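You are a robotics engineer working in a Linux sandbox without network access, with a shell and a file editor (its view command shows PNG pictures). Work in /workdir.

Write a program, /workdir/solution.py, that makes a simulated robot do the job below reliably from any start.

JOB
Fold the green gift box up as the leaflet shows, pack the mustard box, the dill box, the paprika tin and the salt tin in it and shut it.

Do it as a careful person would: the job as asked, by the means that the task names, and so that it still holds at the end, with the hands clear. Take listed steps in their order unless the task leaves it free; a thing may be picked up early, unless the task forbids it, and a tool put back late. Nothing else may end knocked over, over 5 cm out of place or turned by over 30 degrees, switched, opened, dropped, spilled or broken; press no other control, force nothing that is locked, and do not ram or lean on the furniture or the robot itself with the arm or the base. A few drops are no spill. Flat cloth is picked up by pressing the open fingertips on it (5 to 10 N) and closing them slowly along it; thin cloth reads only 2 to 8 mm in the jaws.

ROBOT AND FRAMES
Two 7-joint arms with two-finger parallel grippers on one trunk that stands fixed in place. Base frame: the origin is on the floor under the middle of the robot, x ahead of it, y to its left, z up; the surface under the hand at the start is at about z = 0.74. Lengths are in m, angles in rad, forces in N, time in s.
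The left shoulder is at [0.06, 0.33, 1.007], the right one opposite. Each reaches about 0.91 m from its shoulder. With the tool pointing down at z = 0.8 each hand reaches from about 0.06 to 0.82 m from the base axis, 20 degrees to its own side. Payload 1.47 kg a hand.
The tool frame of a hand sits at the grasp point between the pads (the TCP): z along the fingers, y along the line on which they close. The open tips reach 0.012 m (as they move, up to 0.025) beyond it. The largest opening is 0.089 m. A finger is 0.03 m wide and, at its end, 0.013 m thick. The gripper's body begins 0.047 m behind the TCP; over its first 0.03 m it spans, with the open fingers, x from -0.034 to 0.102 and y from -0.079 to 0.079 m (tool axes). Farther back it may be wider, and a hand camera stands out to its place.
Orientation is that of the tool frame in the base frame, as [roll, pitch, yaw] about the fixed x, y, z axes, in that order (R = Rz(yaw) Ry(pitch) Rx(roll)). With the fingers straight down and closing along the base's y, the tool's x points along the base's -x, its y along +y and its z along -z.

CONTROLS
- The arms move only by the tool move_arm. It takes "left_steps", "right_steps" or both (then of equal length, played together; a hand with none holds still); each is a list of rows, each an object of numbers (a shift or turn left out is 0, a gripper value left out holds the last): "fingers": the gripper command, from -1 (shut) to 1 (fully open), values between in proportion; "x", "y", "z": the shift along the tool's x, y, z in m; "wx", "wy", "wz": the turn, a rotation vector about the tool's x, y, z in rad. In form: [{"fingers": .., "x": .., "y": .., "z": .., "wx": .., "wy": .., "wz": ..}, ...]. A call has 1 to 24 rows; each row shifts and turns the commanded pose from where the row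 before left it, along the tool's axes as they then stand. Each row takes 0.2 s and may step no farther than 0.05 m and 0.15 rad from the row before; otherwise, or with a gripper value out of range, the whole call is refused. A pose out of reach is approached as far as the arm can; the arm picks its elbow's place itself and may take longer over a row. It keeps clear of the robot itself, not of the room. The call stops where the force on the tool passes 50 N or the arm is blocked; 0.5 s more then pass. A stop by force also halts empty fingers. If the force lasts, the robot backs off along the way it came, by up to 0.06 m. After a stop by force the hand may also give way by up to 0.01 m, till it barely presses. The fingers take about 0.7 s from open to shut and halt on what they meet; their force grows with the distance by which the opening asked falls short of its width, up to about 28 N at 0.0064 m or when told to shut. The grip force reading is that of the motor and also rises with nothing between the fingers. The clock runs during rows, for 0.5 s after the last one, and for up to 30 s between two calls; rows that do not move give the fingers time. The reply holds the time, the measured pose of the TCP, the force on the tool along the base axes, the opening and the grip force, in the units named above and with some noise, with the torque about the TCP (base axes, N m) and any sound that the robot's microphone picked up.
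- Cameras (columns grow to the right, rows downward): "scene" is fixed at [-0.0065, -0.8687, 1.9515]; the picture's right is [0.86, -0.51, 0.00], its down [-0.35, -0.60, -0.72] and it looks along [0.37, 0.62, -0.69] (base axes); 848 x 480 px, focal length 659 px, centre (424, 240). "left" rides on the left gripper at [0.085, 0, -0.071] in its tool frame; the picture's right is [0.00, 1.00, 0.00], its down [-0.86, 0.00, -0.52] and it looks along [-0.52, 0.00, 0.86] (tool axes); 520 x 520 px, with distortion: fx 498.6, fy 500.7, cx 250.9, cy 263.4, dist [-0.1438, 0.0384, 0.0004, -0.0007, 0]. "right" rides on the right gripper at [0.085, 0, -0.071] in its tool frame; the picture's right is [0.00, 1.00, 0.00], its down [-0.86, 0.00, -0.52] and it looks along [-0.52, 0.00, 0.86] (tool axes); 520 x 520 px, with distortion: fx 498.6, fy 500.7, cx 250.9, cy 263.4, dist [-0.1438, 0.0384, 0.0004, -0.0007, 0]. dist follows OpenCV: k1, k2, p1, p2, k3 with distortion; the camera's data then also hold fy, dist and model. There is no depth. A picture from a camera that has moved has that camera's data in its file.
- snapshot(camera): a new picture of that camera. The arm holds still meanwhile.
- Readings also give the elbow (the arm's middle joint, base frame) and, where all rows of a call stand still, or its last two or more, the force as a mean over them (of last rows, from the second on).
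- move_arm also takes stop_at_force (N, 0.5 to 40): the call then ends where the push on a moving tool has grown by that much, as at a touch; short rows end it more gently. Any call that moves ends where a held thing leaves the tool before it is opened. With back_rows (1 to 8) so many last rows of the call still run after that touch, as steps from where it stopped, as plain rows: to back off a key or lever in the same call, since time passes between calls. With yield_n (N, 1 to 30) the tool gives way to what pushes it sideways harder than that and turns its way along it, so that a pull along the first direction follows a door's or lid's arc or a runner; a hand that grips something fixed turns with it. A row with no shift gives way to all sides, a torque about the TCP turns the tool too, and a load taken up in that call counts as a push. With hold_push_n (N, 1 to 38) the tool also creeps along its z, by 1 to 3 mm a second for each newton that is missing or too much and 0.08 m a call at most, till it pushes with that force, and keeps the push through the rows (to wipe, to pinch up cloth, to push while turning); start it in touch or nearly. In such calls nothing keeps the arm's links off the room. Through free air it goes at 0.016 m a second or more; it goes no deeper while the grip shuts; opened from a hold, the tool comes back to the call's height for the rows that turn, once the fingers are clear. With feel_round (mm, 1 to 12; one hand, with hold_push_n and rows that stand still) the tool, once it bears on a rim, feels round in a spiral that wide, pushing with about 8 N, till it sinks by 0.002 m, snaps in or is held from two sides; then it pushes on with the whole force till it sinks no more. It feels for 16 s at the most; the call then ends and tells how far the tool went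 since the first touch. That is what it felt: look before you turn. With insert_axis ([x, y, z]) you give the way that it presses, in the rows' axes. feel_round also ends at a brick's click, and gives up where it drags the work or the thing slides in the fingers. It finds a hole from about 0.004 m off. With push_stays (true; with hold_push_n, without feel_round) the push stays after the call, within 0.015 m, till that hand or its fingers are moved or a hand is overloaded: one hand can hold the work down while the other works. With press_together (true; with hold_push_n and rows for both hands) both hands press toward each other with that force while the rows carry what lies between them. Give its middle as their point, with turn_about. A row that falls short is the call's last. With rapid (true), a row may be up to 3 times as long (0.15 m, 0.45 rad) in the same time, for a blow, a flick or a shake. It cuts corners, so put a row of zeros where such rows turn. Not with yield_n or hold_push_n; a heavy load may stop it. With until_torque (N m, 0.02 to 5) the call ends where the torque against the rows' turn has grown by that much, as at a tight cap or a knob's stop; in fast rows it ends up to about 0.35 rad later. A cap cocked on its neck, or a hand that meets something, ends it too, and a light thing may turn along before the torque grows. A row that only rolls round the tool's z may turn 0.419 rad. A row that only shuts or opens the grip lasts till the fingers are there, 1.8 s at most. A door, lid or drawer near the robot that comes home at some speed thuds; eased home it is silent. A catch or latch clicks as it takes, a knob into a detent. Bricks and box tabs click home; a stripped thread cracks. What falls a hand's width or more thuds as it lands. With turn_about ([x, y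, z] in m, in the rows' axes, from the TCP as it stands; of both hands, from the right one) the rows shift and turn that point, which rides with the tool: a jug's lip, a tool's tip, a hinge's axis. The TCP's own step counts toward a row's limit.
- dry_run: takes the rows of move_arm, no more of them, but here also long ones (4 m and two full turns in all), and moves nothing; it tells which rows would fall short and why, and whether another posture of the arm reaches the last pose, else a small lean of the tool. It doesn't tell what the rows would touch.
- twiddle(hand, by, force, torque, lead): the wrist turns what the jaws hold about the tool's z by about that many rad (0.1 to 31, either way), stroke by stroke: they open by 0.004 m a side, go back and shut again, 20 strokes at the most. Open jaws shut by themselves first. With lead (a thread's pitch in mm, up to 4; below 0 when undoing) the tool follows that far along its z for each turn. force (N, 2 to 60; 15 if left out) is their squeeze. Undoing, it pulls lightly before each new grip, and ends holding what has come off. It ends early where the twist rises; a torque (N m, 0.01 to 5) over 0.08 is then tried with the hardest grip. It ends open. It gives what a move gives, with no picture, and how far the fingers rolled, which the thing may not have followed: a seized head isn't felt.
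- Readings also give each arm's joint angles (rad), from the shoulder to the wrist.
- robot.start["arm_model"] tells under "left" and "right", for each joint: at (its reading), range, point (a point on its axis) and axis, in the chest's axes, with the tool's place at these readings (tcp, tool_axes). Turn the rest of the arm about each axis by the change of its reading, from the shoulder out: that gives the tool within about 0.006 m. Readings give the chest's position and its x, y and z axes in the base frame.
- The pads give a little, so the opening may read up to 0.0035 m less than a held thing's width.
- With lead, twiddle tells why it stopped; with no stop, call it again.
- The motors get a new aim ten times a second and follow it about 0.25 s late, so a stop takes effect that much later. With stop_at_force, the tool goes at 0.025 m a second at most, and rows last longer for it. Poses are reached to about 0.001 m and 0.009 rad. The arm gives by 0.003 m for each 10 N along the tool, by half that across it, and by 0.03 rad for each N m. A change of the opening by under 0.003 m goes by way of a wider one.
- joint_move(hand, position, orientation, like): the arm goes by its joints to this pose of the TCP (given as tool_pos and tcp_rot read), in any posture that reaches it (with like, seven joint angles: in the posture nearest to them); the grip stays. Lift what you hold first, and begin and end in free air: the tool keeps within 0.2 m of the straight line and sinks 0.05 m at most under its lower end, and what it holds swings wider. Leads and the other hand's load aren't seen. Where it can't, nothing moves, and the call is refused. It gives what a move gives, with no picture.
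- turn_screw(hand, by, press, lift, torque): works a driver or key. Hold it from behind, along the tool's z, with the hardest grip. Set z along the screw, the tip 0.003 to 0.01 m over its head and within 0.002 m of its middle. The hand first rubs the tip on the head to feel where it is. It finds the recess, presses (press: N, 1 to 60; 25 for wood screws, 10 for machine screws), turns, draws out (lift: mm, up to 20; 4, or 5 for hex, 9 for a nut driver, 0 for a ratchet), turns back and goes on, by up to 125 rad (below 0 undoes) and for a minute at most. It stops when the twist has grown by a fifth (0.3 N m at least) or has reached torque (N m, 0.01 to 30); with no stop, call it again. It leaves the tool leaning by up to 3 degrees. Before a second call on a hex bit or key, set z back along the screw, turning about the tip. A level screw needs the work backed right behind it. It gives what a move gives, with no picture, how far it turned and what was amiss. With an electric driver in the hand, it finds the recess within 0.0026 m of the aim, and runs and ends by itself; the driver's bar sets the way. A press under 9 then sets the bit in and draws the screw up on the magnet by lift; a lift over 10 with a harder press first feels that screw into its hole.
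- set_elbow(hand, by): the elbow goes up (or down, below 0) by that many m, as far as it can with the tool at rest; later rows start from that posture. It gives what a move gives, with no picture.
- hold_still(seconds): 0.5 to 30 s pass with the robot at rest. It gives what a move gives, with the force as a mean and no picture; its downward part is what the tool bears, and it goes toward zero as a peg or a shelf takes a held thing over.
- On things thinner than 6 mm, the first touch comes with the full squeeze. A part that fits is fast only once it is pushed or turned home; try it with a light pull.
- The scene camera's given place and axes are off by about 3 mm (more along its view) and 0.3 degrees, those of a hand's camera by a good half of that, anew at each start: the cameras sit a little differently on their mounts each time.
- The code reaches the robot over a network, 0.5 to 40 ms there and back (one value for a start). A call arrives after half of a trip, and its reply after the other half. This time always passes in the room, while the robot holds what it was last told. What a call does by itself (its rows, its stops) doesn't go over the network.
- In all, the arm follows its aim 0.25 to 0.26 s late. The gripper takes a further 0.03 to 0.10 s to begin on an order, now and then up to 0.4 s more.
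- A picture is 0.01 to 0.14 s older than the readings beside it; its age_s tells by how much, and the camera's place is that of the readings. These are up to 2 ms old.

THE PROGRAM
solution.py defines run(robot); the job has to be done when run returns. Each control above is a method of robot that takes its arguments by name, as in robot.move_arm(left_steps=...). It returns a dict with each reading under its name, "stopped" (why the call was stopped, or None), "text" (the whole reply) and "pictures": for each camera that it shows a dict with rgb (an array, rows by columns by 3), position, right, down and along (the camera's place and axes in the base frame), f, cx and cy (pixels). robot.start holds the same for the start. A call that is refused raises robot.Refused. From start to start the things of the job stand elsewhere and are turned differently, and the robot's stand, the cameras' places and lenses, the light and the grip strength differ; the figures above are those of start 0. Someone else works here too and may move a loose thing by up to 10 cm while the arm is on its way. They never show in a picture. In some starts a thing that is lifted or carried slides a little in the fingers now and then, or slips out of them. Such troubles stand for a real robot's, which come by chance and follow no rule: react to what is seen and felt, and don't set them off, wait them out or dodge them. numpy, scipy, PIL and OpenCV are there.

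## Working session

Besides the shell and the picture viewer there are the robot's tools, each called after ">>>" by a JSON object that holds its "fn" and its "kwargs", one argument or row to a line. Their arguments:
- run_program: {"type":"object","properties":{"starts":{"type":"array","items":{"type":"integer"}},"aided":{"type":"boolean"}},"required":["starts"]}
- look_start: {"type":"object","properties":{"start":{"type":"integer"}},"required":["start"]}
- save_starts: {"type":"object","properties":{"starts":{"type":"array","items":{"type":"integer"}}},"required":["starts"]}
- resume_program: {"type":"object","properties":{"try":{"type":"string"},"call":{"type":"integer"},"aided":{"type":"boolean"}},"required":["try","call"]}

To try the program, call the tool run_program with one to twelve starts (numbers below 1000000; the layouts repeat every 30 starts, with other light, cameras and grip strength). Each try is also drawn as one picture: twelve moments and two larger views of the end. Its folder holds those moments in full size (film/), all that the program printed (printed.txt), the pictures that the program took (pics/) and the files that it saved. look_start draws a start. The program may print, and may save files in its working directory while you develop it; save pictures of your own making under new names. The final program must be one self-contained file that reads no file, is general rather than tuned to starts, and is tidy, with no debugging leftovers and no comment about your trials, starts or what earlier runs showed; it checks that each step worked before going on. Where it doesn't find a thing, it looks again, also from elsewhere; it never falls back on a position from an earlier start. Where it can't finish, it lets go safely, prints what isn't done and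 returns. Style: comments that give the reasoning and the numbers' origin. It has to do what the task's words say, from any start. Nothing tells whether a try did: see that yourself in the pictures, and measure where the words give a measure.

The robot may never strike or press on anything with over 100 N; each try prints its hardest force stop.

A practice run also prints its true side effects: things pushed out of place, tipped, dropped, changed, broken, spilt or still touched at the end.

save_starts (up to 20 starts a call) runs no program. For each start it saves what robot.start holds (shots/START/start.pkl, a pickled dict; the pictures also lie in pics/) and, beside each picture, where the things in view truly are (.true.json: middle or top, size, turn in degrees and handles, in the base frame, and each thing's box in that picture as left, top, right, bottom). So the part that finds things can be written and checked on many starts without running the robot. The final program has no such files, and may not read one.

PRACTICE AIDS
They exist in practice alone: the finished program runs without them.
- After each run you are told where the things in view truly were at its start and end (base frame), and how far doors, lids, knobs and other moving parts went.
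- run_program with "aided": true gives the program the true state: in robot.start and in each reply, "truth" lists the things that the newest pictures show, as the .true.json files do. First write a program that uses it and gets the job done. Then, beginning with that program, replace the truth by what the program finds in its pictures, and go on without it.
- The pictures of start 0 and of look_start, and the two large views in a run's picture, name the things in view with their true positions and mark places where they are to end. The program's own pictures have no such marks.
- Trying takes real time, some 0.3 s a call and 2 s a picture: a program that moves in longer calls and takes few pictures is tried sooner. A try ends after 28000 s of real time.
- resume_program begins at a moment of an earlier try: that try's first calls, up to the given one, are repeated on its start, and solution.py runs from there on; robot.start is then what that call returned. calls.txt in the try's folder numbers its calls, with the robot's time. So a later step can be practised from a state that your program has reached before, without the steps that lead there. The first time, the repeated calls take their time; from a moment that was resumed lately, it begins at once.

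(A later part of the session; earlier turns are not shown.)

```bash
cd /workdir; cat src/b_arms.py
```

```text
# ---------------------------------------------------------------------------
# The arms: their reach, the room they take, and their moves.
# ---------------------------------------------------------------------------

EASY, DOABLE = 0.9, 1.4     # strains of an arm: one to plan for, and one to put up with


class Chain:
    """The kinematics of one arm, from the model that the robot gives."""

    def __init__(self, model, chest, chest_axes):
        A = np.array(chest_axes, float).T
        self.zero = np.array(model["at"])
        self.low, self.high = (np.array(model["range"]) + (0.1, -0.1)).T
        self.points = 1000 * (np.array(model["point"]) @ A.T + chest)
        self.axes = np.array([unit(A @ a) for a in model["axis"]])
        self.tcp = 1000 * (A @ model["tcp"] + chest)
        self.R = Rotation.from_matrix(A @ np.array(model["tool_axes"]).T).as_matrix()
        self.shoulder = self.points[0]
        self.twists = np.zeros((7, 4, 4))       # how points move as each joint begins to turn
        self.twists[:, :3, :3] = np.cross(np.eye(3), self.axes[:, None])
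        self.twists[:, :3, 3] = np.cross(self.points, self.axes)

    def forward(self, q):
        """The TCP's pose, and for each joint the matrix that takes its link from the model's place to its own."""
        angles = (q - self.zero)[:, None, None]
        links = np.eye(4) + np.sin(angles) * self.twists + (1 - np.cos(angles)) * (self.twists @ self.twists)
        for i in range(1, 7):
            links[i] = links[i - 1] @ links[i]
        R, t = links[6, :3, :3], links[6, :3, 3]
        return Pose(R @ self.tcp + t, R @ self.R), links

    def jacobian(self, q):
        """The TCP's pose, and how fast it shifts (in m) and turns as each joint turns."""
        pose, links = self.forward(q)
        R, t = links[:, :3, :3], links[:, :3, 3]
        shifts = R @ (self.twists[:, :3, :3] @ ((pose.p - t)[:, None] @ R).transpose(0, 2, 1) + self.twists[:, :3, 3:])
        return pose, shifts[:, :, 0].T / 1000, (R @ self.axes[:, :, None])[:, :, 0].T

    def near(self, pose, q):
        """Joint angles for the pose, found from q, with the elbow up; None if there are none."""
        q = np.array(q, float)
        for i in range(40):
            now, shifts, turns = self.jacobian(q)
            miss = np.concatenate([(pose.p - now.p) / 1000, 0.3 * now.R @ turn_between(now.R, pose.R)])
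            J = np.vstack([shifts, 0.3 * turns])
            inverse = J.T @ np.linalg.inv(J @ J.T + 1e-4 * np.eye(6))
            step = inverse @ miss
            if i < 30:      # the spare freedom goes to untwisting the upper arm, which lifts the elbow
                spare = np.eye(7)[2] - inverse @ J[:, 2]
                step -= (q[2] + step[2]) * spare / max(spare[2], 0.3)
            size = np.abs(step).max()
            q = np.clip(q + step * 0.5 / max(size, 0.5), self.low, self.high)
            if size < 2e-3:
                break
        return q if np.linalg.norm(miss) < 3e-3 else None

    def strain(self, q):
        """Low for an easy posture: elbow up and bent, wrist away from its stops."""
        return (2 * abs(q[2]) + 0.2 * abs(q[4]) + 0.1 * abs(q[6]) + 3 * max(0, abs(q[6]) - 2.7)
                + 3 * max(0, 0.95 - q[3]) + 2 * max(0, 0.3 - q[5]))

    def solve(self, pose):
        """The easiest posture for the pose, or None."""
        d = pose.p - 250 * pose.R[:, 2] - self.shoulder
        if np.linalg.norm(d) > 740:     # upper arm 293, forearm 351, wrist offset 76
            return None
        swing = math.atan2(d[1], d[0]) * self.axes[0][2]
        found = [self.near(pose, [swing, 0.2, 0, 1.8, 0, 1.2, roll]) for roll in (-1.6, 1.6)]
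        return min((q for q in found if q is not None), key=self.strain, default=None)

    def follow(self, poses):
        """Postures along a path, or None if some part of it is out of reach."""
        postures = [self.solve(poses[0])]
        for pose in poses[1:]:
            if postures[-1] is not None:
                postures.append(self.near(pose, postures[-1]))
        return None if postures[-1] is None else postures

    def balls(self, q, opening, sway=0):
        """Balls that fill out the hand and the forearm, if the elbow may be `sway` mm off its place."""
        pose, links = self.forward(q)
        elbow, wrist = (links[i, :3] @ (*self.points[i], 1) for i in (3, 5))
        return np.vstack([hand_balls(pose._replace(opening=opening)), np.linspace((*wrist, 55), (*elbow, 55 + sway), 5)])


def hand_balls(pose):
    """Balls (x, y, z, radius) that fill out the wrist, the camera and the fingers; sized from pictures."""
    h, t = pose.opening / 2, tip_length(pose.opening)
    balls = [(0, 0, -160, 48), (0, 0, -220, 52), (-40, 0, -98, 27), (88, 0, -85, 22), (60, 0, -105, 15)]
    for s in (-1, 1):
        balls += [(0, s * (h + 4), t - 12, 14), (0, s * (h + 8), t - 34, 16), (0, s * (h + 19), t - 54, 16),
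                  (0, s * 68, -54, 14), (0, s * 64, -78, 18), (0, s * 24, -72, 27), (0, s * 16, -112, 38)]
    balls = np.array(balls, float)
    balls[:, :3] = balls[:, :3] @ pose.R.T + pose.p
    return balls


# A block is something to keep clear of: its middle, its axes and its half sizes.
Block = namedtuple("Block", "middle R half")


def card_blocks(box, names=PANELS):
    blocks, frames = [], box.frames()
    for name in names:
        (R, t), outline = frames[name], np.array(PANELS[name].outline)
        low, high = np.r_[outline.min(0), 0], np.r_[outline.max(0), CARD]
        blocks.append(Block(R @ (low + high) / 2 + t, R, (high - low) / 2))
    return blocks


def gap_to_blocks(balls, blocks):
    middles, Rs, halves = (np.array(part) for part in zip(*blocks))
    local = np.einsum("bnj,bjk->bnk", balls[None, :, :3] - middles[:, None], Rs)
    outside = np.maximum(np.abs(local) - halves[:, None], 0)
    return (np.linalg.norm(outside, axis=2) - balls[:, 3]).min()


def gap_between(balls, others):
    apart = np.linalg.norm(balls[:, None, :3] - others[None, :, :3], axis=2)
    return (apart - balls[:, 3:] - others[:, 3]).min()


class Arms:
    """Turns paths of poses into the robot's rows and keeps track of where the arms are aimed."""

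    def __init__(self, robot):
        self.robot = robot
        self.reading = start = robot.start
        self.chains = {hand: Chain(start["arm_model"][hand], start["chest position"], start["chest axes"])
                       for hand in OTHER}
        self.aim = {hand: self.pose(hand) for hand in OTHER}
        self.unsure = set()     # hands whose aim the robot has moved by itself
        self.holding = {}       # the force (a vector) with which a hand holds the work down
        self.clicks = 0         # how many have been heard

    def call(self, control, **arguments):
        reply = getattr(self.robot, control)(**arguments)
        self.clicks += str(reply.get("heard")).count("click")
        return reply

    def pose(self, hand):
        R = Rotation.from_euler("xyz", self.reading[hand + "_tcp_rot"]).as_matrix()
        return Pose(1000 * np.array(self.reading[hand + "_tool_pos"]), R)

    def opening(self, hand):
        return 1000 * self.reading[hand + "_opening"]

    def tip(self, hand):
        pose = self.pose(hand)
        return pose.p + pose.R[:, 2] * tip_length(self.opening(hand))

    def force(self, hand):
        return np.array(self.reading.get(hand + "_mean force", self.reading[hand + "_ft_force"]))

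    def joints(self, hand):
        return np.array(self.reading[hand + "_joint angles"])

    def balls(self, hand):
        return self.chains[hand].balls(self.joints(hand), self.opening(hand))

    def give(self, hand):
        """The matrix of how far the hand gives, in mm for each newton: each joint by 1 mrad for a N m, and
        0.26 mm on top of that (fitted to pushes on a table). It does not give straight along the force."""
        shifts = self.chains[hand].jacobian(self.joints(hand))[1]
        return shifts @ shifts.T + 0.26 * np.eye(3)

    def steps(self, hand, path, speed):
        """The path cut into poses a row apart: `speed` mm and 0.14 rad at most (the robot allows 0.15)."""
        last, steps = self.aim[hand], []
        for pose in path:
            angle = np.linalg.norm(turn_between(last.R, pose.R))
            n = max(1, math.ceil(np.linalg.norm(pose.p - last.p) / speed), math.ceil(angle / 0.14))
            steps += [between_poses(last, pose, k / n)._replace(opening=pose.opening) for k in range(1, n + 1)]
            last = pose
        return steps

    def send(self, hand, steps, **options):
        """One call of move_arm. Returns why it stopped, or None."""
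        rows, last = [], self.aim[hand]
        for pose in steps:
            values = np.r_[last.R.T @ (pose.p - last.p) / 1000, turn_between(last.R, pose.R)]
            rows.append(dict(zip(("x", "y", "z", "wx", "wy", "wz"), values.tolist())))
            if pose.opening is not None:
                rows[-1]["fingers"] = float(np.clip(pose.opening / 44.5 - 1, -1, 1))
            last = pose
        self.reading = self.call("move_arm", **{hand + "_steps": rows}, **options)
        return self.take_note(hand, last)

    def take_note(self, hand, last):
        """Takes in the reply to a move that was to end at this pose. Returns why it stopped, or None."""
        self.holding.pop(hand, None)
        stopped, fell_short = self.reading["stopped"], "out of reach" in self.reading["text"]
        if fell_short and not stopped and np.linalg.norm(self.pose(hand).p - last.p) > 10:
            stopped = "sent out of its reach"
        # Rows count from the robot's own aim, which can't be read. The pose shows it to about 1 mm,
        # and less well under a load, so a reading is only blended in unless the robot has moved the aim.
        force = self.force(hand)
        loaded = np.linalg.norm(force) > 1.5
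        share = 1.0 if stopped or fell_short or hand in self.unsure else 0.0 if loaded else 0.4
        self.aim[hand] = between_poses(last, shifted(self.pose(hand), -self.give(hand) @ force * loaded), share)
        if not loaded:
            self.unsure.discard(hand)
        # A jolt on either hand ends the push of the one that holds the work down; it is then taken up anew.
        other = OTHER[hand]
        if other in self.holding and self.force(other)[2] < -0.5 * self.holding[other][2]:
            self.aim[other] = self.pose(other)
            self.hold_down(other, self.holding[other])
        return stopped

    @staticmethod
    def bear(hand, stopped, holding=False):
        """A move goes on after a jolt on the other hand. The robot also halts when card that both
        fingers touched leaves them; that only matters if something is meant to be held."""
        if not ("held thing" in stopped and not holding or f"({OTHER[hand]} hand)" in stopped):
            raise Failed(f"the {hand} hand was {stopped}")

    def move(self, hand, path, speed=45, holding=False):
        steps = self.steps(hand, path, speed)
        while steps:
            if stopped := self.send(hand, steps[:24]):
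                self.bear(hand, stopped, holding)
                row = re.search(r"row (\d+)", stopped)
                steps = self.steps(hand, steps[min(int(row.group(1)) if row else 24, 24, len(steps)) - 1:], speed)
            else:
                steps = steps[24:]

    def swing(self, hand, pose, q):
        """Goes to the pose by the joints, and ends in that posture; false if the robot will not."""
        angles = Rotation.from_matrix(pose.R).as_euler("xyz")
        for _ in range(3):
            try:
                self.reading = self.call("joint_move", hand=hand, position=(pose.p / 1000).tolist(),
                                         orientation=angles.tolist(), like=q.tolist())
            except self.robot.Refused:
                return False
            if not (stopped := self.take_note(hand, pose)):
                return True
            self.bear(hand, stopped)
        raise Failed(f"the {hand} hand was {stopped}")

    def hold_down(self, hand, force):
        """An outstretched arm gives so far that the robot takes it for blocked; it then has to push less."""
        for share in (1, 0.85, 0.7):
            if not self.push(hand, [self.aim[hand]] * 12, share * force, push_stays=True):
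                break
        self.holding[hand] = share * force

    def push(self, hand, path, force, in_touch=True, **options):
        """Follows a short path while pushing with a steady force. Returns why it stopped, or None.

        In touch, the aim has to creep the way that the arm gives, or the force would come out askew."""
        axis = unit(self.give(hand) @ force if in_touch else force)
        steps = self.steps(hand, path, 45)
        self.unsure.add(hand)
        stopped = self.send(hand, steps, hold_push_n=float(force @ axis), insert_axis=(self.aim[hand].R.T @ axis).tolist(), **options)
        if not stopped:
            self.aim[hand] = self.aim[hand]._replace(R=steps[-1].R)
        return stopped

    def touch(self, hand, pose, newtons=2):
        """Creeps towards the pose; true if something was met on the way."""
        return bool(self.send(hand, self.steps(hand, [pose], 2)[:24], stop_at_force=newtons))

    def grip(self, hand, opening):
        """Sets the fingers and returns the opening at which they came to rest."""
        self.move(hand, [self.aim[hand]._replace(opening=opening)])
        return self.opening(hand)

    def wait(self, seconds):
        self.reading = self.call("hold_still", seconds=seconds)

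    def travel(self, hand, goal, blocks, holding=False):
        """Goes through free air to the pose, clear of the blocks and of the other arm.

        The way is planned in joint angles, so that the wrist unwinds the right way round and the
        elbow stays up: long rows would let it sag outwards, into whatever stands beside the robot.
        A load does go by rows, which are gentler and end as soon as it slips."""
        chain, others = self.chains[hand], self.balls(OTHER[hand])
        # The fingers travel as narrow as they may: they close before the way and open after it.
        wanted = self.opening(hand) if holding or goal.opening is None else goal.opening
        opening = min(self.opening(hand), wanted)
        first, last = self.joints(hand), chain.solve(goal)
        if last is None or gap_between(chain.balls(last, opening), others) < 0:
            raise NoWay(f"the {hand} hand cannot get to {goal.p.round()}")

        def between(q0, q1):
            n = math.ceil(max(np.abs(q1 - q0).max() / 0.05, 1))
            return [q0 + (q1 - q0) * k / n for k in range(1, n + 1)]

        def gap(q):
            balls = chain.balls(q, opening)
            return min(gap_to_blocks(balls, blocks), gap_between(balls, others) - 15)

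        def drawn_back(q):
            """The posture itself, and ones with the hand drawn back, higher or nearer to the shoulder.
            A load is not taken nearer, where it would hang beyond the table's edge."""
            pose = chain.forward(q)[0]
            home = unit((chain.shoulder - pose.p) * [1, 1, 0]) * (not holding)
            found = [chain.near(shifted(backed(pose, back), UP * up + home * nearer), q) for back, up, nearer
                     in ((70, 0, 0), (0, 90, 20), (0, 60, 120), (90, 90, 40), (0, 180, 60), (0, 260, 140))]
            return [q] + [v for v in found if v is not None]

        def length(way):
            return sum(np.abs(b - a).max() for a, b in zip(way, way[1:]))

        # The ends may lie closer to the work than the 25 mm wanted on the way.
        ends = [(chain.forward(q)[0].p, gap(q) - 3) for q in (first, last)]

        def clear(q):
            p = chain.forward(q)[0].p
            return gap(q) >= min(25, *(least + 0.1 * np.linalg.norm(p - end) for end, least in ends))

        ways = sorted(([first, a, b, last] for a in drawn_back(first) for b in drawn_back(last)), key=length)
        for way in ways:
            legs = [between(a, b) for a, b in zip(way, way[1:]) if a is not b]
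            if all(map(clear, itertools.chain(*legs))):
                break
        else:
            # From a twisted posture the joints swing the hand wide; it rises straight till there is room for that.
            rise = [shifted(self.aim[hand], by * UP) for by in (20, 40, 60, 80)]
            postures = [chain.near(pose, first) for pose in rise]
            if rise[-1].p[2] > TABLE + 400 or not all(q is not None and clear(q) for q in postures):
                raise NoWay(f"there is no free way for the {hand} hand to {goal.p.round()}")
            self.move(hand, rise, holding=holding)
            return self.travel(hand, goal, blocks, holding)
        if wanted < self.opening(hand) - 1.5:
            self.grip(hand, wanted)
        for leg in legs:
            path = [chain.forward(q)[0] for q in leg]
            if leg is legs[-1]:
                path[-1] = goal._replace(opening=None)
            if holding or not self.swing(hand, path[-1], leg[-1]):
                self.move(hand, thinned(self.aim[hand], path), holding=holding)
        if wanted > opening + 1.5:
            self.grip(hand, wanted)


def thinned(start, path):
    """Leaves out poses of a dense path as long as each row stays within the robot's limits."""
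    kept = [start]
    for pose, following in zip(path, path[1:]):
        if (np.linalg.norm(following.p - kept[-1].p) > 45
                or np.linalg.norm(turn_between(kept[-1].R, following.R)) > 0.14):
            kept.append(pose)
    return kept[1:] + path[-1:]
```

```bash
cd /workdir; cat dev/inhand.py; cat dev/plan.py; cat src/z_dev.py; cat dev/mk.sh; cat runs/064_start168/calls.txt | cut -c1-150 | head -100
```

```text
import sys, glob, json, pickle, os
src = ''.join(open(f).read() for f in sorted(glob.glob('/workdir/src/[a-f]_*.py')))
exec(src)
from PIL import Image
for d in sorted(glob.glob(sys.argv[1])):
    kept = pickle.load(open(d + '/kept.pkl', 'rb'))
    pics = sorted(p for p in glob.glob(d + '/pics/*.png') if not os.path.basename(p).startswith('000'))
    if len(pics) != len(kept): print(d, 'mismatch', len(pics), len(kept)); continue
    out = []
    for k, p in zip(kept, pics):
        if k['via'][0] != 'act' or not (k['step'] or '').startswith('pack'): continue
        name = k['step'][9:]; data = json.load(open(p[:-4] + '.json')); data['rgb'] = np.array(Image.open(p).convert('RGB'))
        box = Box(*k['state']['box']); side = dict(zip(SPICES, (-1, 1, 1, -1)))[name]
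        slot = box.to_base((33 * side, 2, 97))
        res = []
        for balls in (k['balls'], []):
            pic = Picture(data, balls, k['state']['shifts']['right'])
            seen = search_spice(pic, SPICES[name], TABLE + 97, slot, 30)
            res.append('none' if seen is None else '%+3.0f,%+3.0f' % tuple((box.from_base(seen) - (33 * side, 2, 0))[:2]))
        out.append('%s %7s %7s' % (name[0], *res))
    print(d[-3:], ' | '.join(out))
# runs the whole job on a kinematic stand-in (no vision, no physics): reach, collisions, number of carries
import sys,glob,json,time; sys.path.insert(0,'/workdir/dev')
import numpy as np
from fake import Fake
import v0
from data import load
import os
SMOKE=os.environ.get('SMOKE')
if SMOKE: os.makedirs('/tmp/smoke',exist_ok=True); os.chdir('/tmp/smoke'); os.system('rm -f /tmp/smoke/*')
def test(start,move=None,verbose=False):
    S={}
    for f in ['/workdir/solution.py'] if SMOKE else sorted(glob.glob('/workdir/src/[a-h]_*.py')): exec(compile(open(f).read(),f,'exec'),S)
    st,T=load(start); b,_=v0.true_box(T); f=Fake(S,start); f.hands=5
    Scene,Arms,Box=S['Scene'],S['Arms'],S['Box']; out=[]
    sp={n:np.array([1000*T[n]['centre'][0],1000*T[n]['centre'][1],T[n]['yaw']]) for n in S['SPICES']}
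    if move is not None: b=Box(b.x+move[0],b.y+move[1],b.yaw)
    if not SMOKE: Scene.picture=lambda s,c: type('P',(),{'middle':lambda s,z:np.zeros(3)})()
    S['box_moved']=lambda *a: False
    S['search_box']=lambda *a: Box(b.x,b.y,b.yaw)
    S['calibrated']=lambda p,c,box:(box,{})
    S['table_edge']=lambda p: json.load(open('/workdir/dev/edges.json'))[str(start)]
    S['measure_box']=lambda p,box,c: box
    if os.environ.get('NOISE'):
        rng=np.random.default_rng(start+100*int(os.environ['NOISE']))
        def mb(p,box,c):
            step=next((type(fr.f_locals['self']).__name__ for fr in (sys._getframe(2),sys._getframe(3)) if isinstance(fr.f_locals.get('self'),S['Step'])),'')
            d={'BendLidFlaps':6,'RollSide':3,'CreaseBack':6,'RaiseFront':6}.get(step,1.5)
            box=box.at(box.x+rng.normal()*d,box.y+rng.normal()*d,box.yaw+rng.normal()*d/4)
            if 'lid' in c and box.folds.get('lid',0)<-20: box=box.folded({'lid':rng.uniform(-46,-30)})
            return box
        S['measure_box']=mb
    names={id(v):k for k,v in S['SPICES'].items()}
    def search_spice(p,spice,*a):
        c=sys._getframe(1)
        if c.f_code.co_name=='done':
            k=c.f_locals['self']; return np.r_[k.box.to_base(k.slot)[:2],k.box.yaw+90]
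        return sp[names[id(spice)]]
    S['search_spice']=search_spice
    S['search_tray']=lambda p,m: np.r_[m,sp['dill box'][2]-3]
    g=Arms.grip
    def grip(s,h,o):
        g(s,h,o); c=sys._getframe(1); s.clicks+=1
        return c.f_locals['self'].spice.width if c.f_code.co_name=='take' else 3
    Arms.grip=grip
    S['Pack'].is_held=lambda s: True
    op=Arms.opening; Arms.opening=lambda s,h: 7 if sys._getframe(1).f_code.co_name=='fold_wing' else op(s,h)
    le=S['RaiseFront'].lift_edge
    def lift(s,*a):
        fo=Arms.force; Arms.force=lambda s_,h: -20*a[0].inwards*(sys._getframe(1).f_code.co_name=='lift_edge'); le(s,*a); Arms.force=fo
    S['RaiseFront'].lift_edge=lift
    Arms.touch_=Arms.touch; Arms.touch=lambda s,*a: s.touch_(*a) or True
    bp=S['best_place']
    def best_place(scene,steps):
        t=time.time(); r=bp(scene,steps); out.append('%s@%.0f,%.0f,%.0f[%.0fs]'%(type(steps[0]).__name__[:6]+('%+d'%steps[0].side),r.x-scene.edge,r.y,r.yaw,time.time()-t)); return r
    S['best_place']=best_place
    pl=S['RaiseFront'].plan
    def plan(s,*a):
        t=time.time(); r=pl(s,*a); bx=s.box
        if r is None: out.append('no(%.0f,%.0f,%.0f)%s'%(bx.x,bx.y,bx.yaw,a)); return r
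        z=-r[3].R[:,2]@s.box.R; tip=s.box.from_base(r[3].p+r[3].R[:,2]*24.5)
        out.append('%s a%.0f>%.0f c%d H(%.0f,%.0f) az%.0f l%.0f c%d[%.0fs]'%('lr'[r[0]>0],r[1].crease[0],r[2].crease[0],r[1].camera,tip[0],tip[1],np.degrees(np.arctan2(z[1],z[0])),np.degrees(np.arccos(z[2])),np.sign(r[3].R[:,0]@(z*[1,1,0]@s.box.R.T)),time.time()-t)); return r
    S['RaiseFront'].plan=plan
    pp=S['Pack'].plan
    def pplan(s,*a):
        t=time.time(); r=pp(s,*a); out.append('%s%s[%.0fs]'%(s.spice_name[0],r and r[1],time.time()-t)); return r
    S['Pack'].plan=pplan
    sa=S['ShutLid'].act
    def sact(s): out.append('shut%d'%s.along); sa(s); s.felt_shut=True
    S['ShutLid'].act=sact
    F=S['Failed']
    def init(s,m): Exception.__init__(s,m); ('come out' in m) or out.append('!!'+m)
    if not SMOKE: F.__init__=init
    S['print']=lambda m: out.append('' if 'folded, packed' in m else m[:90])
    t=time.time(); S['run'](f)
    print(start,'t%.0f cpu%.0f'%(f.r['t'],time.time()-t),' '.join(out),flush=True)
if __name__=='__main__':
    for a in sys.argv[1:]: test(int(a))


import os, time, sys, pickle
np.set_printoptions(precision=1, suppress=True, linewidth=170)
START = int(os.getcwd().split('start')[-1]) if 'start' in os.getcwd() else -1
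SUBSTITUTE = False
def log(*a):
    with open('log.txt', 'a') as f: f.write(' '.join(map(str, a)) + '\n')
NAMES = {'front wall': 'front', 'back wall': 'back', 'lid': 'lid', 'tuck flap': 'tuck'}
for s_, n_ in ((-1, 'left'), (1, 'right')):
    for a_, b_ in (('front ear', 'front ear'), ('back ear', 'back ear'), ('lid wing', 'wing'), ('outer wall', 'outer'), ('wall top', 'strip'), ('inner wall', 'inner')):
        NAMES[n_ + ' ' + a_] = (b_, s_)
SHORT = {v: ''.join(w[0] for w in k.split()) for k, v in NAMES.items()}
TRUE_NAME = {v: k for k, v in NAMES.items()}
I_ = lambda v: ','.join('%d' % round(float(x)) for x in v)
class Spy:
    """passes calls on, collects truth"""
    def __init__(s, robot):
        s.r = robot; s.start = dict(robot.start); s.Refused = robot.Refused; s.truth = {}; s.n = 0; s.seen = {}; s.lines = set(); s.kept = []
        for k, v in FIXED.items(): s.start.setdefault(k, v)
        s.take(robot.start); s.scene = None; s.places = {}
    def take(s, r):
        s.fresh = []
        for t in r.get('truth', []):
            n = t['name'].replace('green gift box ', ''); s.truth[n] = t; s.fresh.append(n)
        for line in r.get('text', '').split('\n'):
            if not re.match(r'(t|chest \w+|(left|right)_(tool_pos|tcp_rot|ft_force|wrist_torque|opening|gripper_force|joint angles|elbow|mean force)):', line) and line.strip():
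                key = re.sub(r'[-\d.]+', '', line)
                if key not in s.lines or 'heard' in line or 'reach' in line:
                    s.lines.add(key); log('   TEXT', line[:160])
        if r.get('stopped') and 'as was asked' not in r['stopped']: log('   STOP', r['stopped'][:100])
        return r
    def changes(s):
        T = s.truth; out = []
        for n in T:
            if 'now' in T[n] and n in NAMES and abs(T[n]['now'] - s.seen.get(n, 0)) >= 0.9:
                s.seen[n] = T[n]['now']; out.append('%s=%.0f' % (SHORT[NAMES[n]], s.seen[n]))
            if n in SPICES and 'centre' in T[n]:
                p = 1000 * np.array(T[n]['centre'])
                if np.abs(p - s.places.setdefault(n, p)).max() > 2.5:
                    s.places[n] = p; out.append('%s@%s/%.0f' % (n[0], I_(s.scene.box.from_base(p)), T[n].get('tilt', 0)))
        return ' '.join(out)
    def true_place(s):
        b = s.truth.get('green gift box')
        return None if not b else vec(1000 * b['centre'][0], 1000 * b['centre'][1], b['yaw'])
    def off(s, B):
        p = s.true_place()
        return '' if p is None or B is None else 'box ' + I_([*B.from_base([*p[:2], TABLE])[:2], wrap(p[2] - B.yaw), s.truth['green gift box'].get('tilt', 0)])
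    def __getattr__(s, name):
        def f(**kw):
            s.n += 1
            try: r = s.take(getattr(s.r, name)(**kw))
            except s.Refused as e:
                s.n -= 1; log('FAILED refused', name, str(e)[:200]); raise
            if name == 'joint_move' and np.abs(np.array(r[kw['hand'] + '_joint angles']) - kw['like']).max() > 0.3: log('FAILED posture', r[kw['hand'] + '_joint angles'], np.round(kw['like'], 2).tolist())
            chain, fr = [], sys._getframe(1)
            while fr:
                chain.append(fr); fr = fr.f_back
            names = [c.f_code.co_name for c in chain]
            via = [n for n in names if n not in ('call', 'send', 'f', 'survey_', 'carry_out', 'carry_out_', 'run', 'run_', 'done_', 'act_', '<module>')][:3]
            line = next((c.f_lineno for c in chain if c.f_code.co_name in ('act', 'slide_box')), 0)
            B = s.scene.box if s.scene and s.scene.box else Box(0, 0, 0)
            if name == 'snapshot':
                log('%d snap %s %s' % (s.n, kw['camera'], '<'.join(via[1:])), s.changes())
            else:
                h = kw['hand'] if 'hand' in kw else 'left' if 'left_steps' in kw else 'right' if 'right_steps' in kw else s.hand
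                s.hand = h
                R = Rotation.from_euler('xyz', r[h + '_tcp_rot']).as_matrix(); o = 1000 * r[h + '_opening']
                tip = 1000 * np.array(r[h + '_tool_pos']) + R[:, 2] * tip_length(min(o, 89))
                log('%d t%.0f %s:%d %s' % (s.n, r['t'], '<'.join(via[:2]), line, h[0]), I_(B.from_base(tip)), 'F', I_(np.array(r[h + '_ft_force']) @ B.R), 'o%.0f' % o,
                    'H%.0f' % r[OTHER[h] + '_ft_force'][2], s.off(B), s.changes())
                with open('elbows.txt', 'a') as f_: f_.write(repr((s.n, s.step, '<'.join(via[:2]), h, *([list(map(float, r[g + k])) for k in ('_elbow', '_joint angles', '_tool_pos', '_tcp_rot')] for g in (h, OTHER[h])))) + '\n')
            return r
        return f
    hand = "left"; step = None
def state_of(scene):
    B = scene.box
    return dict(box=B and (B.x, B.y, B.yaw, dict(B.folds)), edge=scene.edge, tray=scene.tray, spices=dict(scene.spices), shifts=dict(scene.shifts), busy=set(scene.busy))
_init, _picture, _survey, _carry_out, _run, _find_blank, _find_tray, _best_place = Scene.__init__, Scene.picture, Scene.survey, carry_out, run, Scene.find_blank, Scene.find_tray, best_place
def init_(s, robot):
    _init(s, robot); robot.scene = s
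Scene.__init__ = init_
def picture_(s, camera):
    spy = s.arms.robot; p = _picture(s, camera); names = []; fr = sys._getframe(1)
    while fr: names.append(fr.f_code.co_name); fr = fr.f_back
    spy.kept.append(dict(n=spy.n, camera=camera, balls=np.vstack([s.arms.balls(h) for h in OTHER]), state=state_of(s), truth=dict(spy.truth), fresh=list(spy.fresh), via=names[:6], step=getattr(spy, 'step', None)))
    pickle.dump(spy.kept, open('kept.pkl', 'wb'))
    return p
Scene.picture = picture_
def survey_(s, hand, creases=(), *a, **k):
    spy = s.arms.robot; t = time.process_time(); before = s.box; failure = None
    try: p = _survey(s, hand, creases, *a, **k)
    except Failed as e:
        if not (SUBSTITUTE and spy.truth): raise
        failure = e; p = s.picture(hand)
    spy.kept[-1]['creases'] = list(creases); spy.kept[-1]['result'] = state_of(s)['box']
    if s.box.folds.get('back', 0) > 60: creases = list(dict.fromkeys([*creases, 'lid']))
    true = {c: spy.truth[TRUE_NAME[c]]['now'] for c in creases if TRUE_NAME[c] in spy.fresh}
    log('SURVEY', I_([s.box.x, s.box.y, s.box.yaw]), spy.off(s.box), ' '.join('%s=%.0f(%s)' % (SHORT[c], s.box.folds.get(c, 0), '%.0f' % true[c] if c in true else '?') for c in creases), 'cpu%.1f' % (time.process_time() - t))
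    if spy.truth:
        place = spy.true_place(); wrong = {c: a for c, a in true.items() if abs(a - s.box.folds.get(c, 0)) > 15}
        if failure or wrong or np.linalg.norm(place[:2] - (s.box.x, s.box.y)) > 6:
            log('VISION-ERR', failure, wrong)
            if SUBSTITUTE: s.box = before.at(place[0], place[1], before.yaw + wrap(place[2] - before.yaw)).folded(true)
    return p
Scene.survey = survey_
def find_blank_(s):
    _find_blank(s); log('BLANK', I_([s.box.x, s.box.y, s.box.yaw]), s.arms.robot.off(s.box), 'edge', s.edge, s.shifts['left'], s.shifts['right'], 'cpu%.0f' % time.process_time())
Scene.find_blank = find_blank_
def find_tray_(s):
    _find_tray(s); T = s.arms.robot.truth
    log('TRAY', s.tray, *(n[0] + ' ' + (I_(p[:2] - 1000 * np.array(T[n]['centre'][:2])) if n in T else I_(p)) for n, p in s.spices.items()), 'cpu%.0f' % time.process_time())
Scene.find_tray = find_tray_
def best_place(scene, steps):
    t = time.process_time(); b = _best_place(scene, steps); log('PLACE', I_([b.x, b.y, b.yaw]), 'cpu%.1f' % (time.process_time() - t)); return b
def carry_out(scene, steps):
    spy = scene.arms.robot; spy.step = steps[0].name
    log('STEP', steps[0].name, 'call', spy.n, 'cpu%.0f' % time.process_time())
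    spy.__dict__.setdefault('states', {})[spy.n] = dict(state_of(scene), left=len(steps), holding=dict(scene.arms.holding)); pickle.dump(spy.states, open('states.pkl', 'wb'))
    return _carry_out(scene, steps)
def failed_init(s, m):
    Exception.__init__(s, m)
    if 'come out' not in m: log('FAILED', m)
Failed.__init__ = failed_init
def run(robot):
    spy = Spy(robot)
    try: (experiment if 'experiment' in globals() else _run)(spy)
    finally: log('END cpu%.0f' % time.process_time())
_pdone0 = Pack.done
def pdone0_(s):
    r = _pdone0(s); T = s.arms.robot.truth.get(s.spice_name); p = s.arms.robot.true_place()
    if T and p is not None:
        q = s.box.at(*p).from_base(1000 * np.array(T['centre']))
        if not r or np.abs(q - s.slot - (0, 2, -9)).max() > 5: log('PACKED', s.spice_name, r, s.in_box, I_([*q, wrap(T.get('yaw', 0) - s.box.yaw - 90), T.get('tilt', 0)]))
    elif not r: log('PACKED', s.spice_name, r, s.in_box)
    return r
Pack.done = pdone0_
#!/bin/bash
# mk.sh [experiment.py ...] : dev build
cd /workdir; cat src/[a-h]_*.py src/y_fixed.py src/z_dev.py "$@" > solution.py; python -c "import ast;ast.parse(open('solution.py').read())"; date +%T
1 0.1 s snapshot
2 0.1 s snapshot
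3 0.2 s snapshot
4 5.6 s joint_move
5 11.7 s joint_move
6 11.8 s snapshot
7 15.1 s joint_move
8 15.1 s snapshot
9 16.8 s joint_move
10 18.6 s joint_move
11 18.7 s snapshot
12 20.6 s joint_move
13 20.6 s snapshot
14 31.2 s joint_move
15 31.2 s snapshot
16 40.4 s joint_move
17 40.4 s snapshot
18 49.4 s joint_move
19 49.5 s snapshot
20 55.3 s joint_move
21 56.6 s move_arm
22 58.8 s joint_move
23 58.9 s snapshot
24 60.1 s move_arm
25 63.0 s move_arm
26 64.4 s move_arm
27 68.0 s joint_move
28 69.2 s move_arm
29 70.7 s move_arm
30 72.4 s move_arm
31 73.3 s move_arm
32 75.2 s move_arm
33 76.8 s move_arm
34 78.1 s move_arm
35 79.4 s move_arm
36 80.6 s move_arm
37 82.5 s move_arm
38 84.0 s move_arm
39 85.1 s move_arm
40 86.5 s move_arm
41 87.8 s move_arm
42 91.9 s move_arm
43 93.8 s move_arm
44 96.7 s move_arm
45 97.8 s move_arm
46 99.0 s move_arm
47 105.5 s hold_still
48 107.8 s move_arm
49 109.2 s move_arm
50 111.4 s joint_move
51 114.9 s joint_move
52 116.2 s move_arm
53 116.3 s snapshot
54 119.2 s joint_move
55 120.8 s joint_move
56 122.3 s move_arm
57 122.3 s snapshot
58 123.8 s joint_move
59 123.8 s snapshot
60 125.3 s joint_move
61 125.3 s snapshot
62 126.7 s joint_move
63 126.8 s snapshot
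64 128.2 s joint_move
65 128.2 s snapshot
66 130.0 s joint_move
```

```bash
cd /workdir; cat runs/064_start168/pics/008_left.json; echo; cat runs/064_start168/printed.txt; cat runs/064_start169/printed.txt; ls runs/064_start169/pics | grep png | tr '\n' ' '; echo; cat dev/edges.json; grep -h "^BLANK\|^TRAY\|^PLACE" runs/063_start18/log.txt runs/063_start19/log.txt; cat dev/fake.py | head -70
```

```text
{"position": [0.5564, 0.11, 1.163], "right": [0.9846, -0.0692, 0.1608], "down": [-0.0791, -0.9953, 0.0559], "along": [0.1562, -0.0678, -0.9854], "f": 498.6, "cx": 250.9, "cy": 263.4, "fy": 500.7, "dist": [-0.1438, 0.0384, 0.0004, -0.0007, 0], "model": "radial", "age_s": 0.021}
Stopped, as there is no place on the table where the hands can do it. Not done: lift the back wall, crease the back wall, fold in the left ears, fold in the right ears, lift the right side wall, roll the right side wall over the ears, lift the left side wall, roll the left side wall over the ears, pack the mustard box, pack the dill box, pack the paprika tin, pack the salt tin, bend the lid's wings and tuck flap, shut the lid.
Stopped, as neither hand can slide the box to its place. Not done: lift the back wall, crease the back wall, fold in the left ears, fold in the right ears, lift the right side wall, roll the right side wall over the ears, lift the left side wall, roll the left side wall over the ears, pack the mustard box, pack the dill box, pack the paprika tin, pack the salt tin, bend the lid's wings and tuck flap, shut the lid.
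000_left.png 000_right.png 000_scene.png 001_left.png 002_right.png 003_scene.png 007_left.png 009_left.png 013_right.png 015_right.png 018_right.png 021_right.png 025_right.png 048_left.png 052_right.png 086_left.png 088_left.png 090_left.png 093_left.png 095_left.png 097_left.png 
{"0": 372.0, "1": 386.0, "2": 432.0, "3": 380.0, "4": 386.0, "5": 434.0, "6": 440.0, "7": 442.0, "8": 434.0, "9": 430.0, "10": 480.0, "11": 382.0, "12": 378.0, "13": 384.0, "14": 428.0, "15": 436.0, "16": 374.0, "17": 438.0, "18": 484.0, "19": 384.0, "20": 434.0, "21": 428.0, "22": 446.0, "23": 430.0, "24": 376.0, "25": 488.0, "26": 382.0, "27": 434.0, "28": 386.0, "29": 478.0}BLANK 586,82,-92 box 0,1,0,0 edge 483.0 [-2.   0.8  0.4] [ 3.5  0.7 -2.7] cpu4
TRAY [ 685.3 -406.2   12. ] m -3,-2 p -3,-1 d -3,-2 s -2,-2 cpu33
PLACE 578,140,0 cpu3.1
PLACE 578,140,-90 cpu4.0
PLACE 578,120,-97 cpu0.2
BLANK 498,256,-104 box 0,0,0,0 edge 384.0 [0.3 0.9 2.1] [-1.5  2.2 -0.8] cpu4
TRAY [ 627.5 -267.1  132. ] d -1,1 s -1,0 m -1,-1 p -1,0 cpu14
PLACE 479,140,0 cpu4.5
PLACE 479,140,-105 cpu2.8
PLACE 479,200,-75 cpu2.8
PLACE 479,140,-90 cpu0.1
# kinematic stand-in for the robot: checks reach and row limits offline
import pickle, numpy as np, cv2, json, glob, os, sys
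from scipy.spatial.transform import Rotation as Rot
class Fake:
    class Refused(Exception): pass
    def __init__(s, S, start):
        s.S=S; s.start=pickle.load(open(f'/workdir/shots/{start}/start.pkl','rb')); s.r={k:v for k,v in s.start.items() if k not in('pictures',)}
        T={}
        for f in glob.glob(f'/workdir/shots/{start}/pics/*.true.json'):
            d=json.load(open(f)); d=d if isinstance(d,list) else d.get('things',d)
            for t in d: T[t['name']]=t
        s.T=T
        if os.environ.get('AIDED'): s.start['truth']=list(T.values())
        s.ch={h:S['Chain'](s.start['arm_model'][h],s.start['chest position'],s.start['chest axes']) for h in('left','right')}
        s.trace=[]; s.hook=None; s.hands=float(os.environ.get("HANDS",12))
    def move_arm(s,left_steps=None,right_steps=None,**kw):
        for h,rows in(('left',left_steps),('right',right_steps)):
            if not rows: continue
            assert len(rows)<=24
            p=np.array(s.r[h+'_tool_pos']);R=Rot.from_euler('xyz',s.r[h+'_tcp_rot']).as_matrix();q=np.array(s.r[h+'_joint angles'])
            for r in rows:
                d=np.array([r.get(k,0) for k in'xyz']);w=np.array([r.get('w'+k,0) for k in'xyz'])
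                assert np.linalg.norm(d)<=0.05 and np.linalg.norm(w)<=0.15,(d,w)
                p=p+R@d;R=R@cv2.Rodrigues(w)[0]
                q1=s.ch[h].near(s.S['Pose'](p*1000,R),q)
                if os.environ.get('TWIST') and q1 is not None:
                    q2=q.copy()
                    for _ in range(12):
                        now,sh,tu=s.ch[h].jacobian(q2); miss=np.r_[p-now.p/1000,0.3*now.R@s.S['turn_between'](now.R,R)]; J=np.vstack([sh,0.3*tu])
                        q2=np.clip(q2+J.T@np.linalg.solve(J@J.T+1e-4*np.eye(6),miss),s.ch[h].low,s.ch[h].high)
                    if np.linalg.norm(miss)<1e-3: q1=q2
                if q1 is None: print('  UNREACHABLE',h,p.round(3),q.round(2))
                else:
                    if np.abs(q1-q).max()>1.15: print('  jump',h,p.round(3),(q1-q).round(2))
                    q=q1
                if 'fingers' in r: s.r[h+'_opening']=(r['fingers']+1)*0.0445
                s.r['t']+=0.2
                o='left' if h=='right' else 'right'
                g=s.S['gap_between'](s.ch[h].balls(q,s.r[h+'_opening']*1000),s.ch[o].balls(np.array(s.r[o+'_joint angles']),s.r[o+'_opening']*1000))
                if g<s.hands: print('  HANDS',h,'t%.0f'%s.r['t'],p.round(3),'gap %.0f'%g)
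                if abs(q[6])>2.85: print('  J7',h,'t%.0f'%s.r['t'],q.round(2))
                if s.hook: s.hook(h,p*1000,R,s.r[h+'_opening']*1000,q)
            s.r[h+'_tool_pos']=p;s.r[h+'_tcp_rot']=Rot.from_matrix(R).as_euler('xyz');s.r[h+'_joint angles']=q
            s.r[h+'_ft_force']=[0,0,0.]
            if kw.get('hold_push_n',0)>=20: s.r[h+'_ft_force']=[0,0,kw['hold_push_n']]
        s.r['t']+=0.5
        return dict(s.r,stopped=None,text='')
    def hold_still(s,seconds): s.r['t']+=seconds; return dict(s.r,stopped=None,text='')
    def snapshot(s,camera): return dict(pictures={camera:s.start['pictures'][camera]},text='')
    def set_elbow(s,hand,by): s.r['t']+=1; return dict(s.r,stopped=None,text='')
    def joint_move(s,hand,position,orientation,like):
        q0=np.array(s.r[hand+'_joint angles']); s.r['t']+=0.7+1.15*np.abs(q0-like).max()
        s.r[hand+'_tool_pos']=np.array(position); s.r[hand+'_tcp_rot']=np.array(orientation); s.r[hand+'_joint angles']=np.array(like); s.r[hand+'_ft_force']=[0,0,0.]
        return dict(s.r,stopped=None,text='')
```

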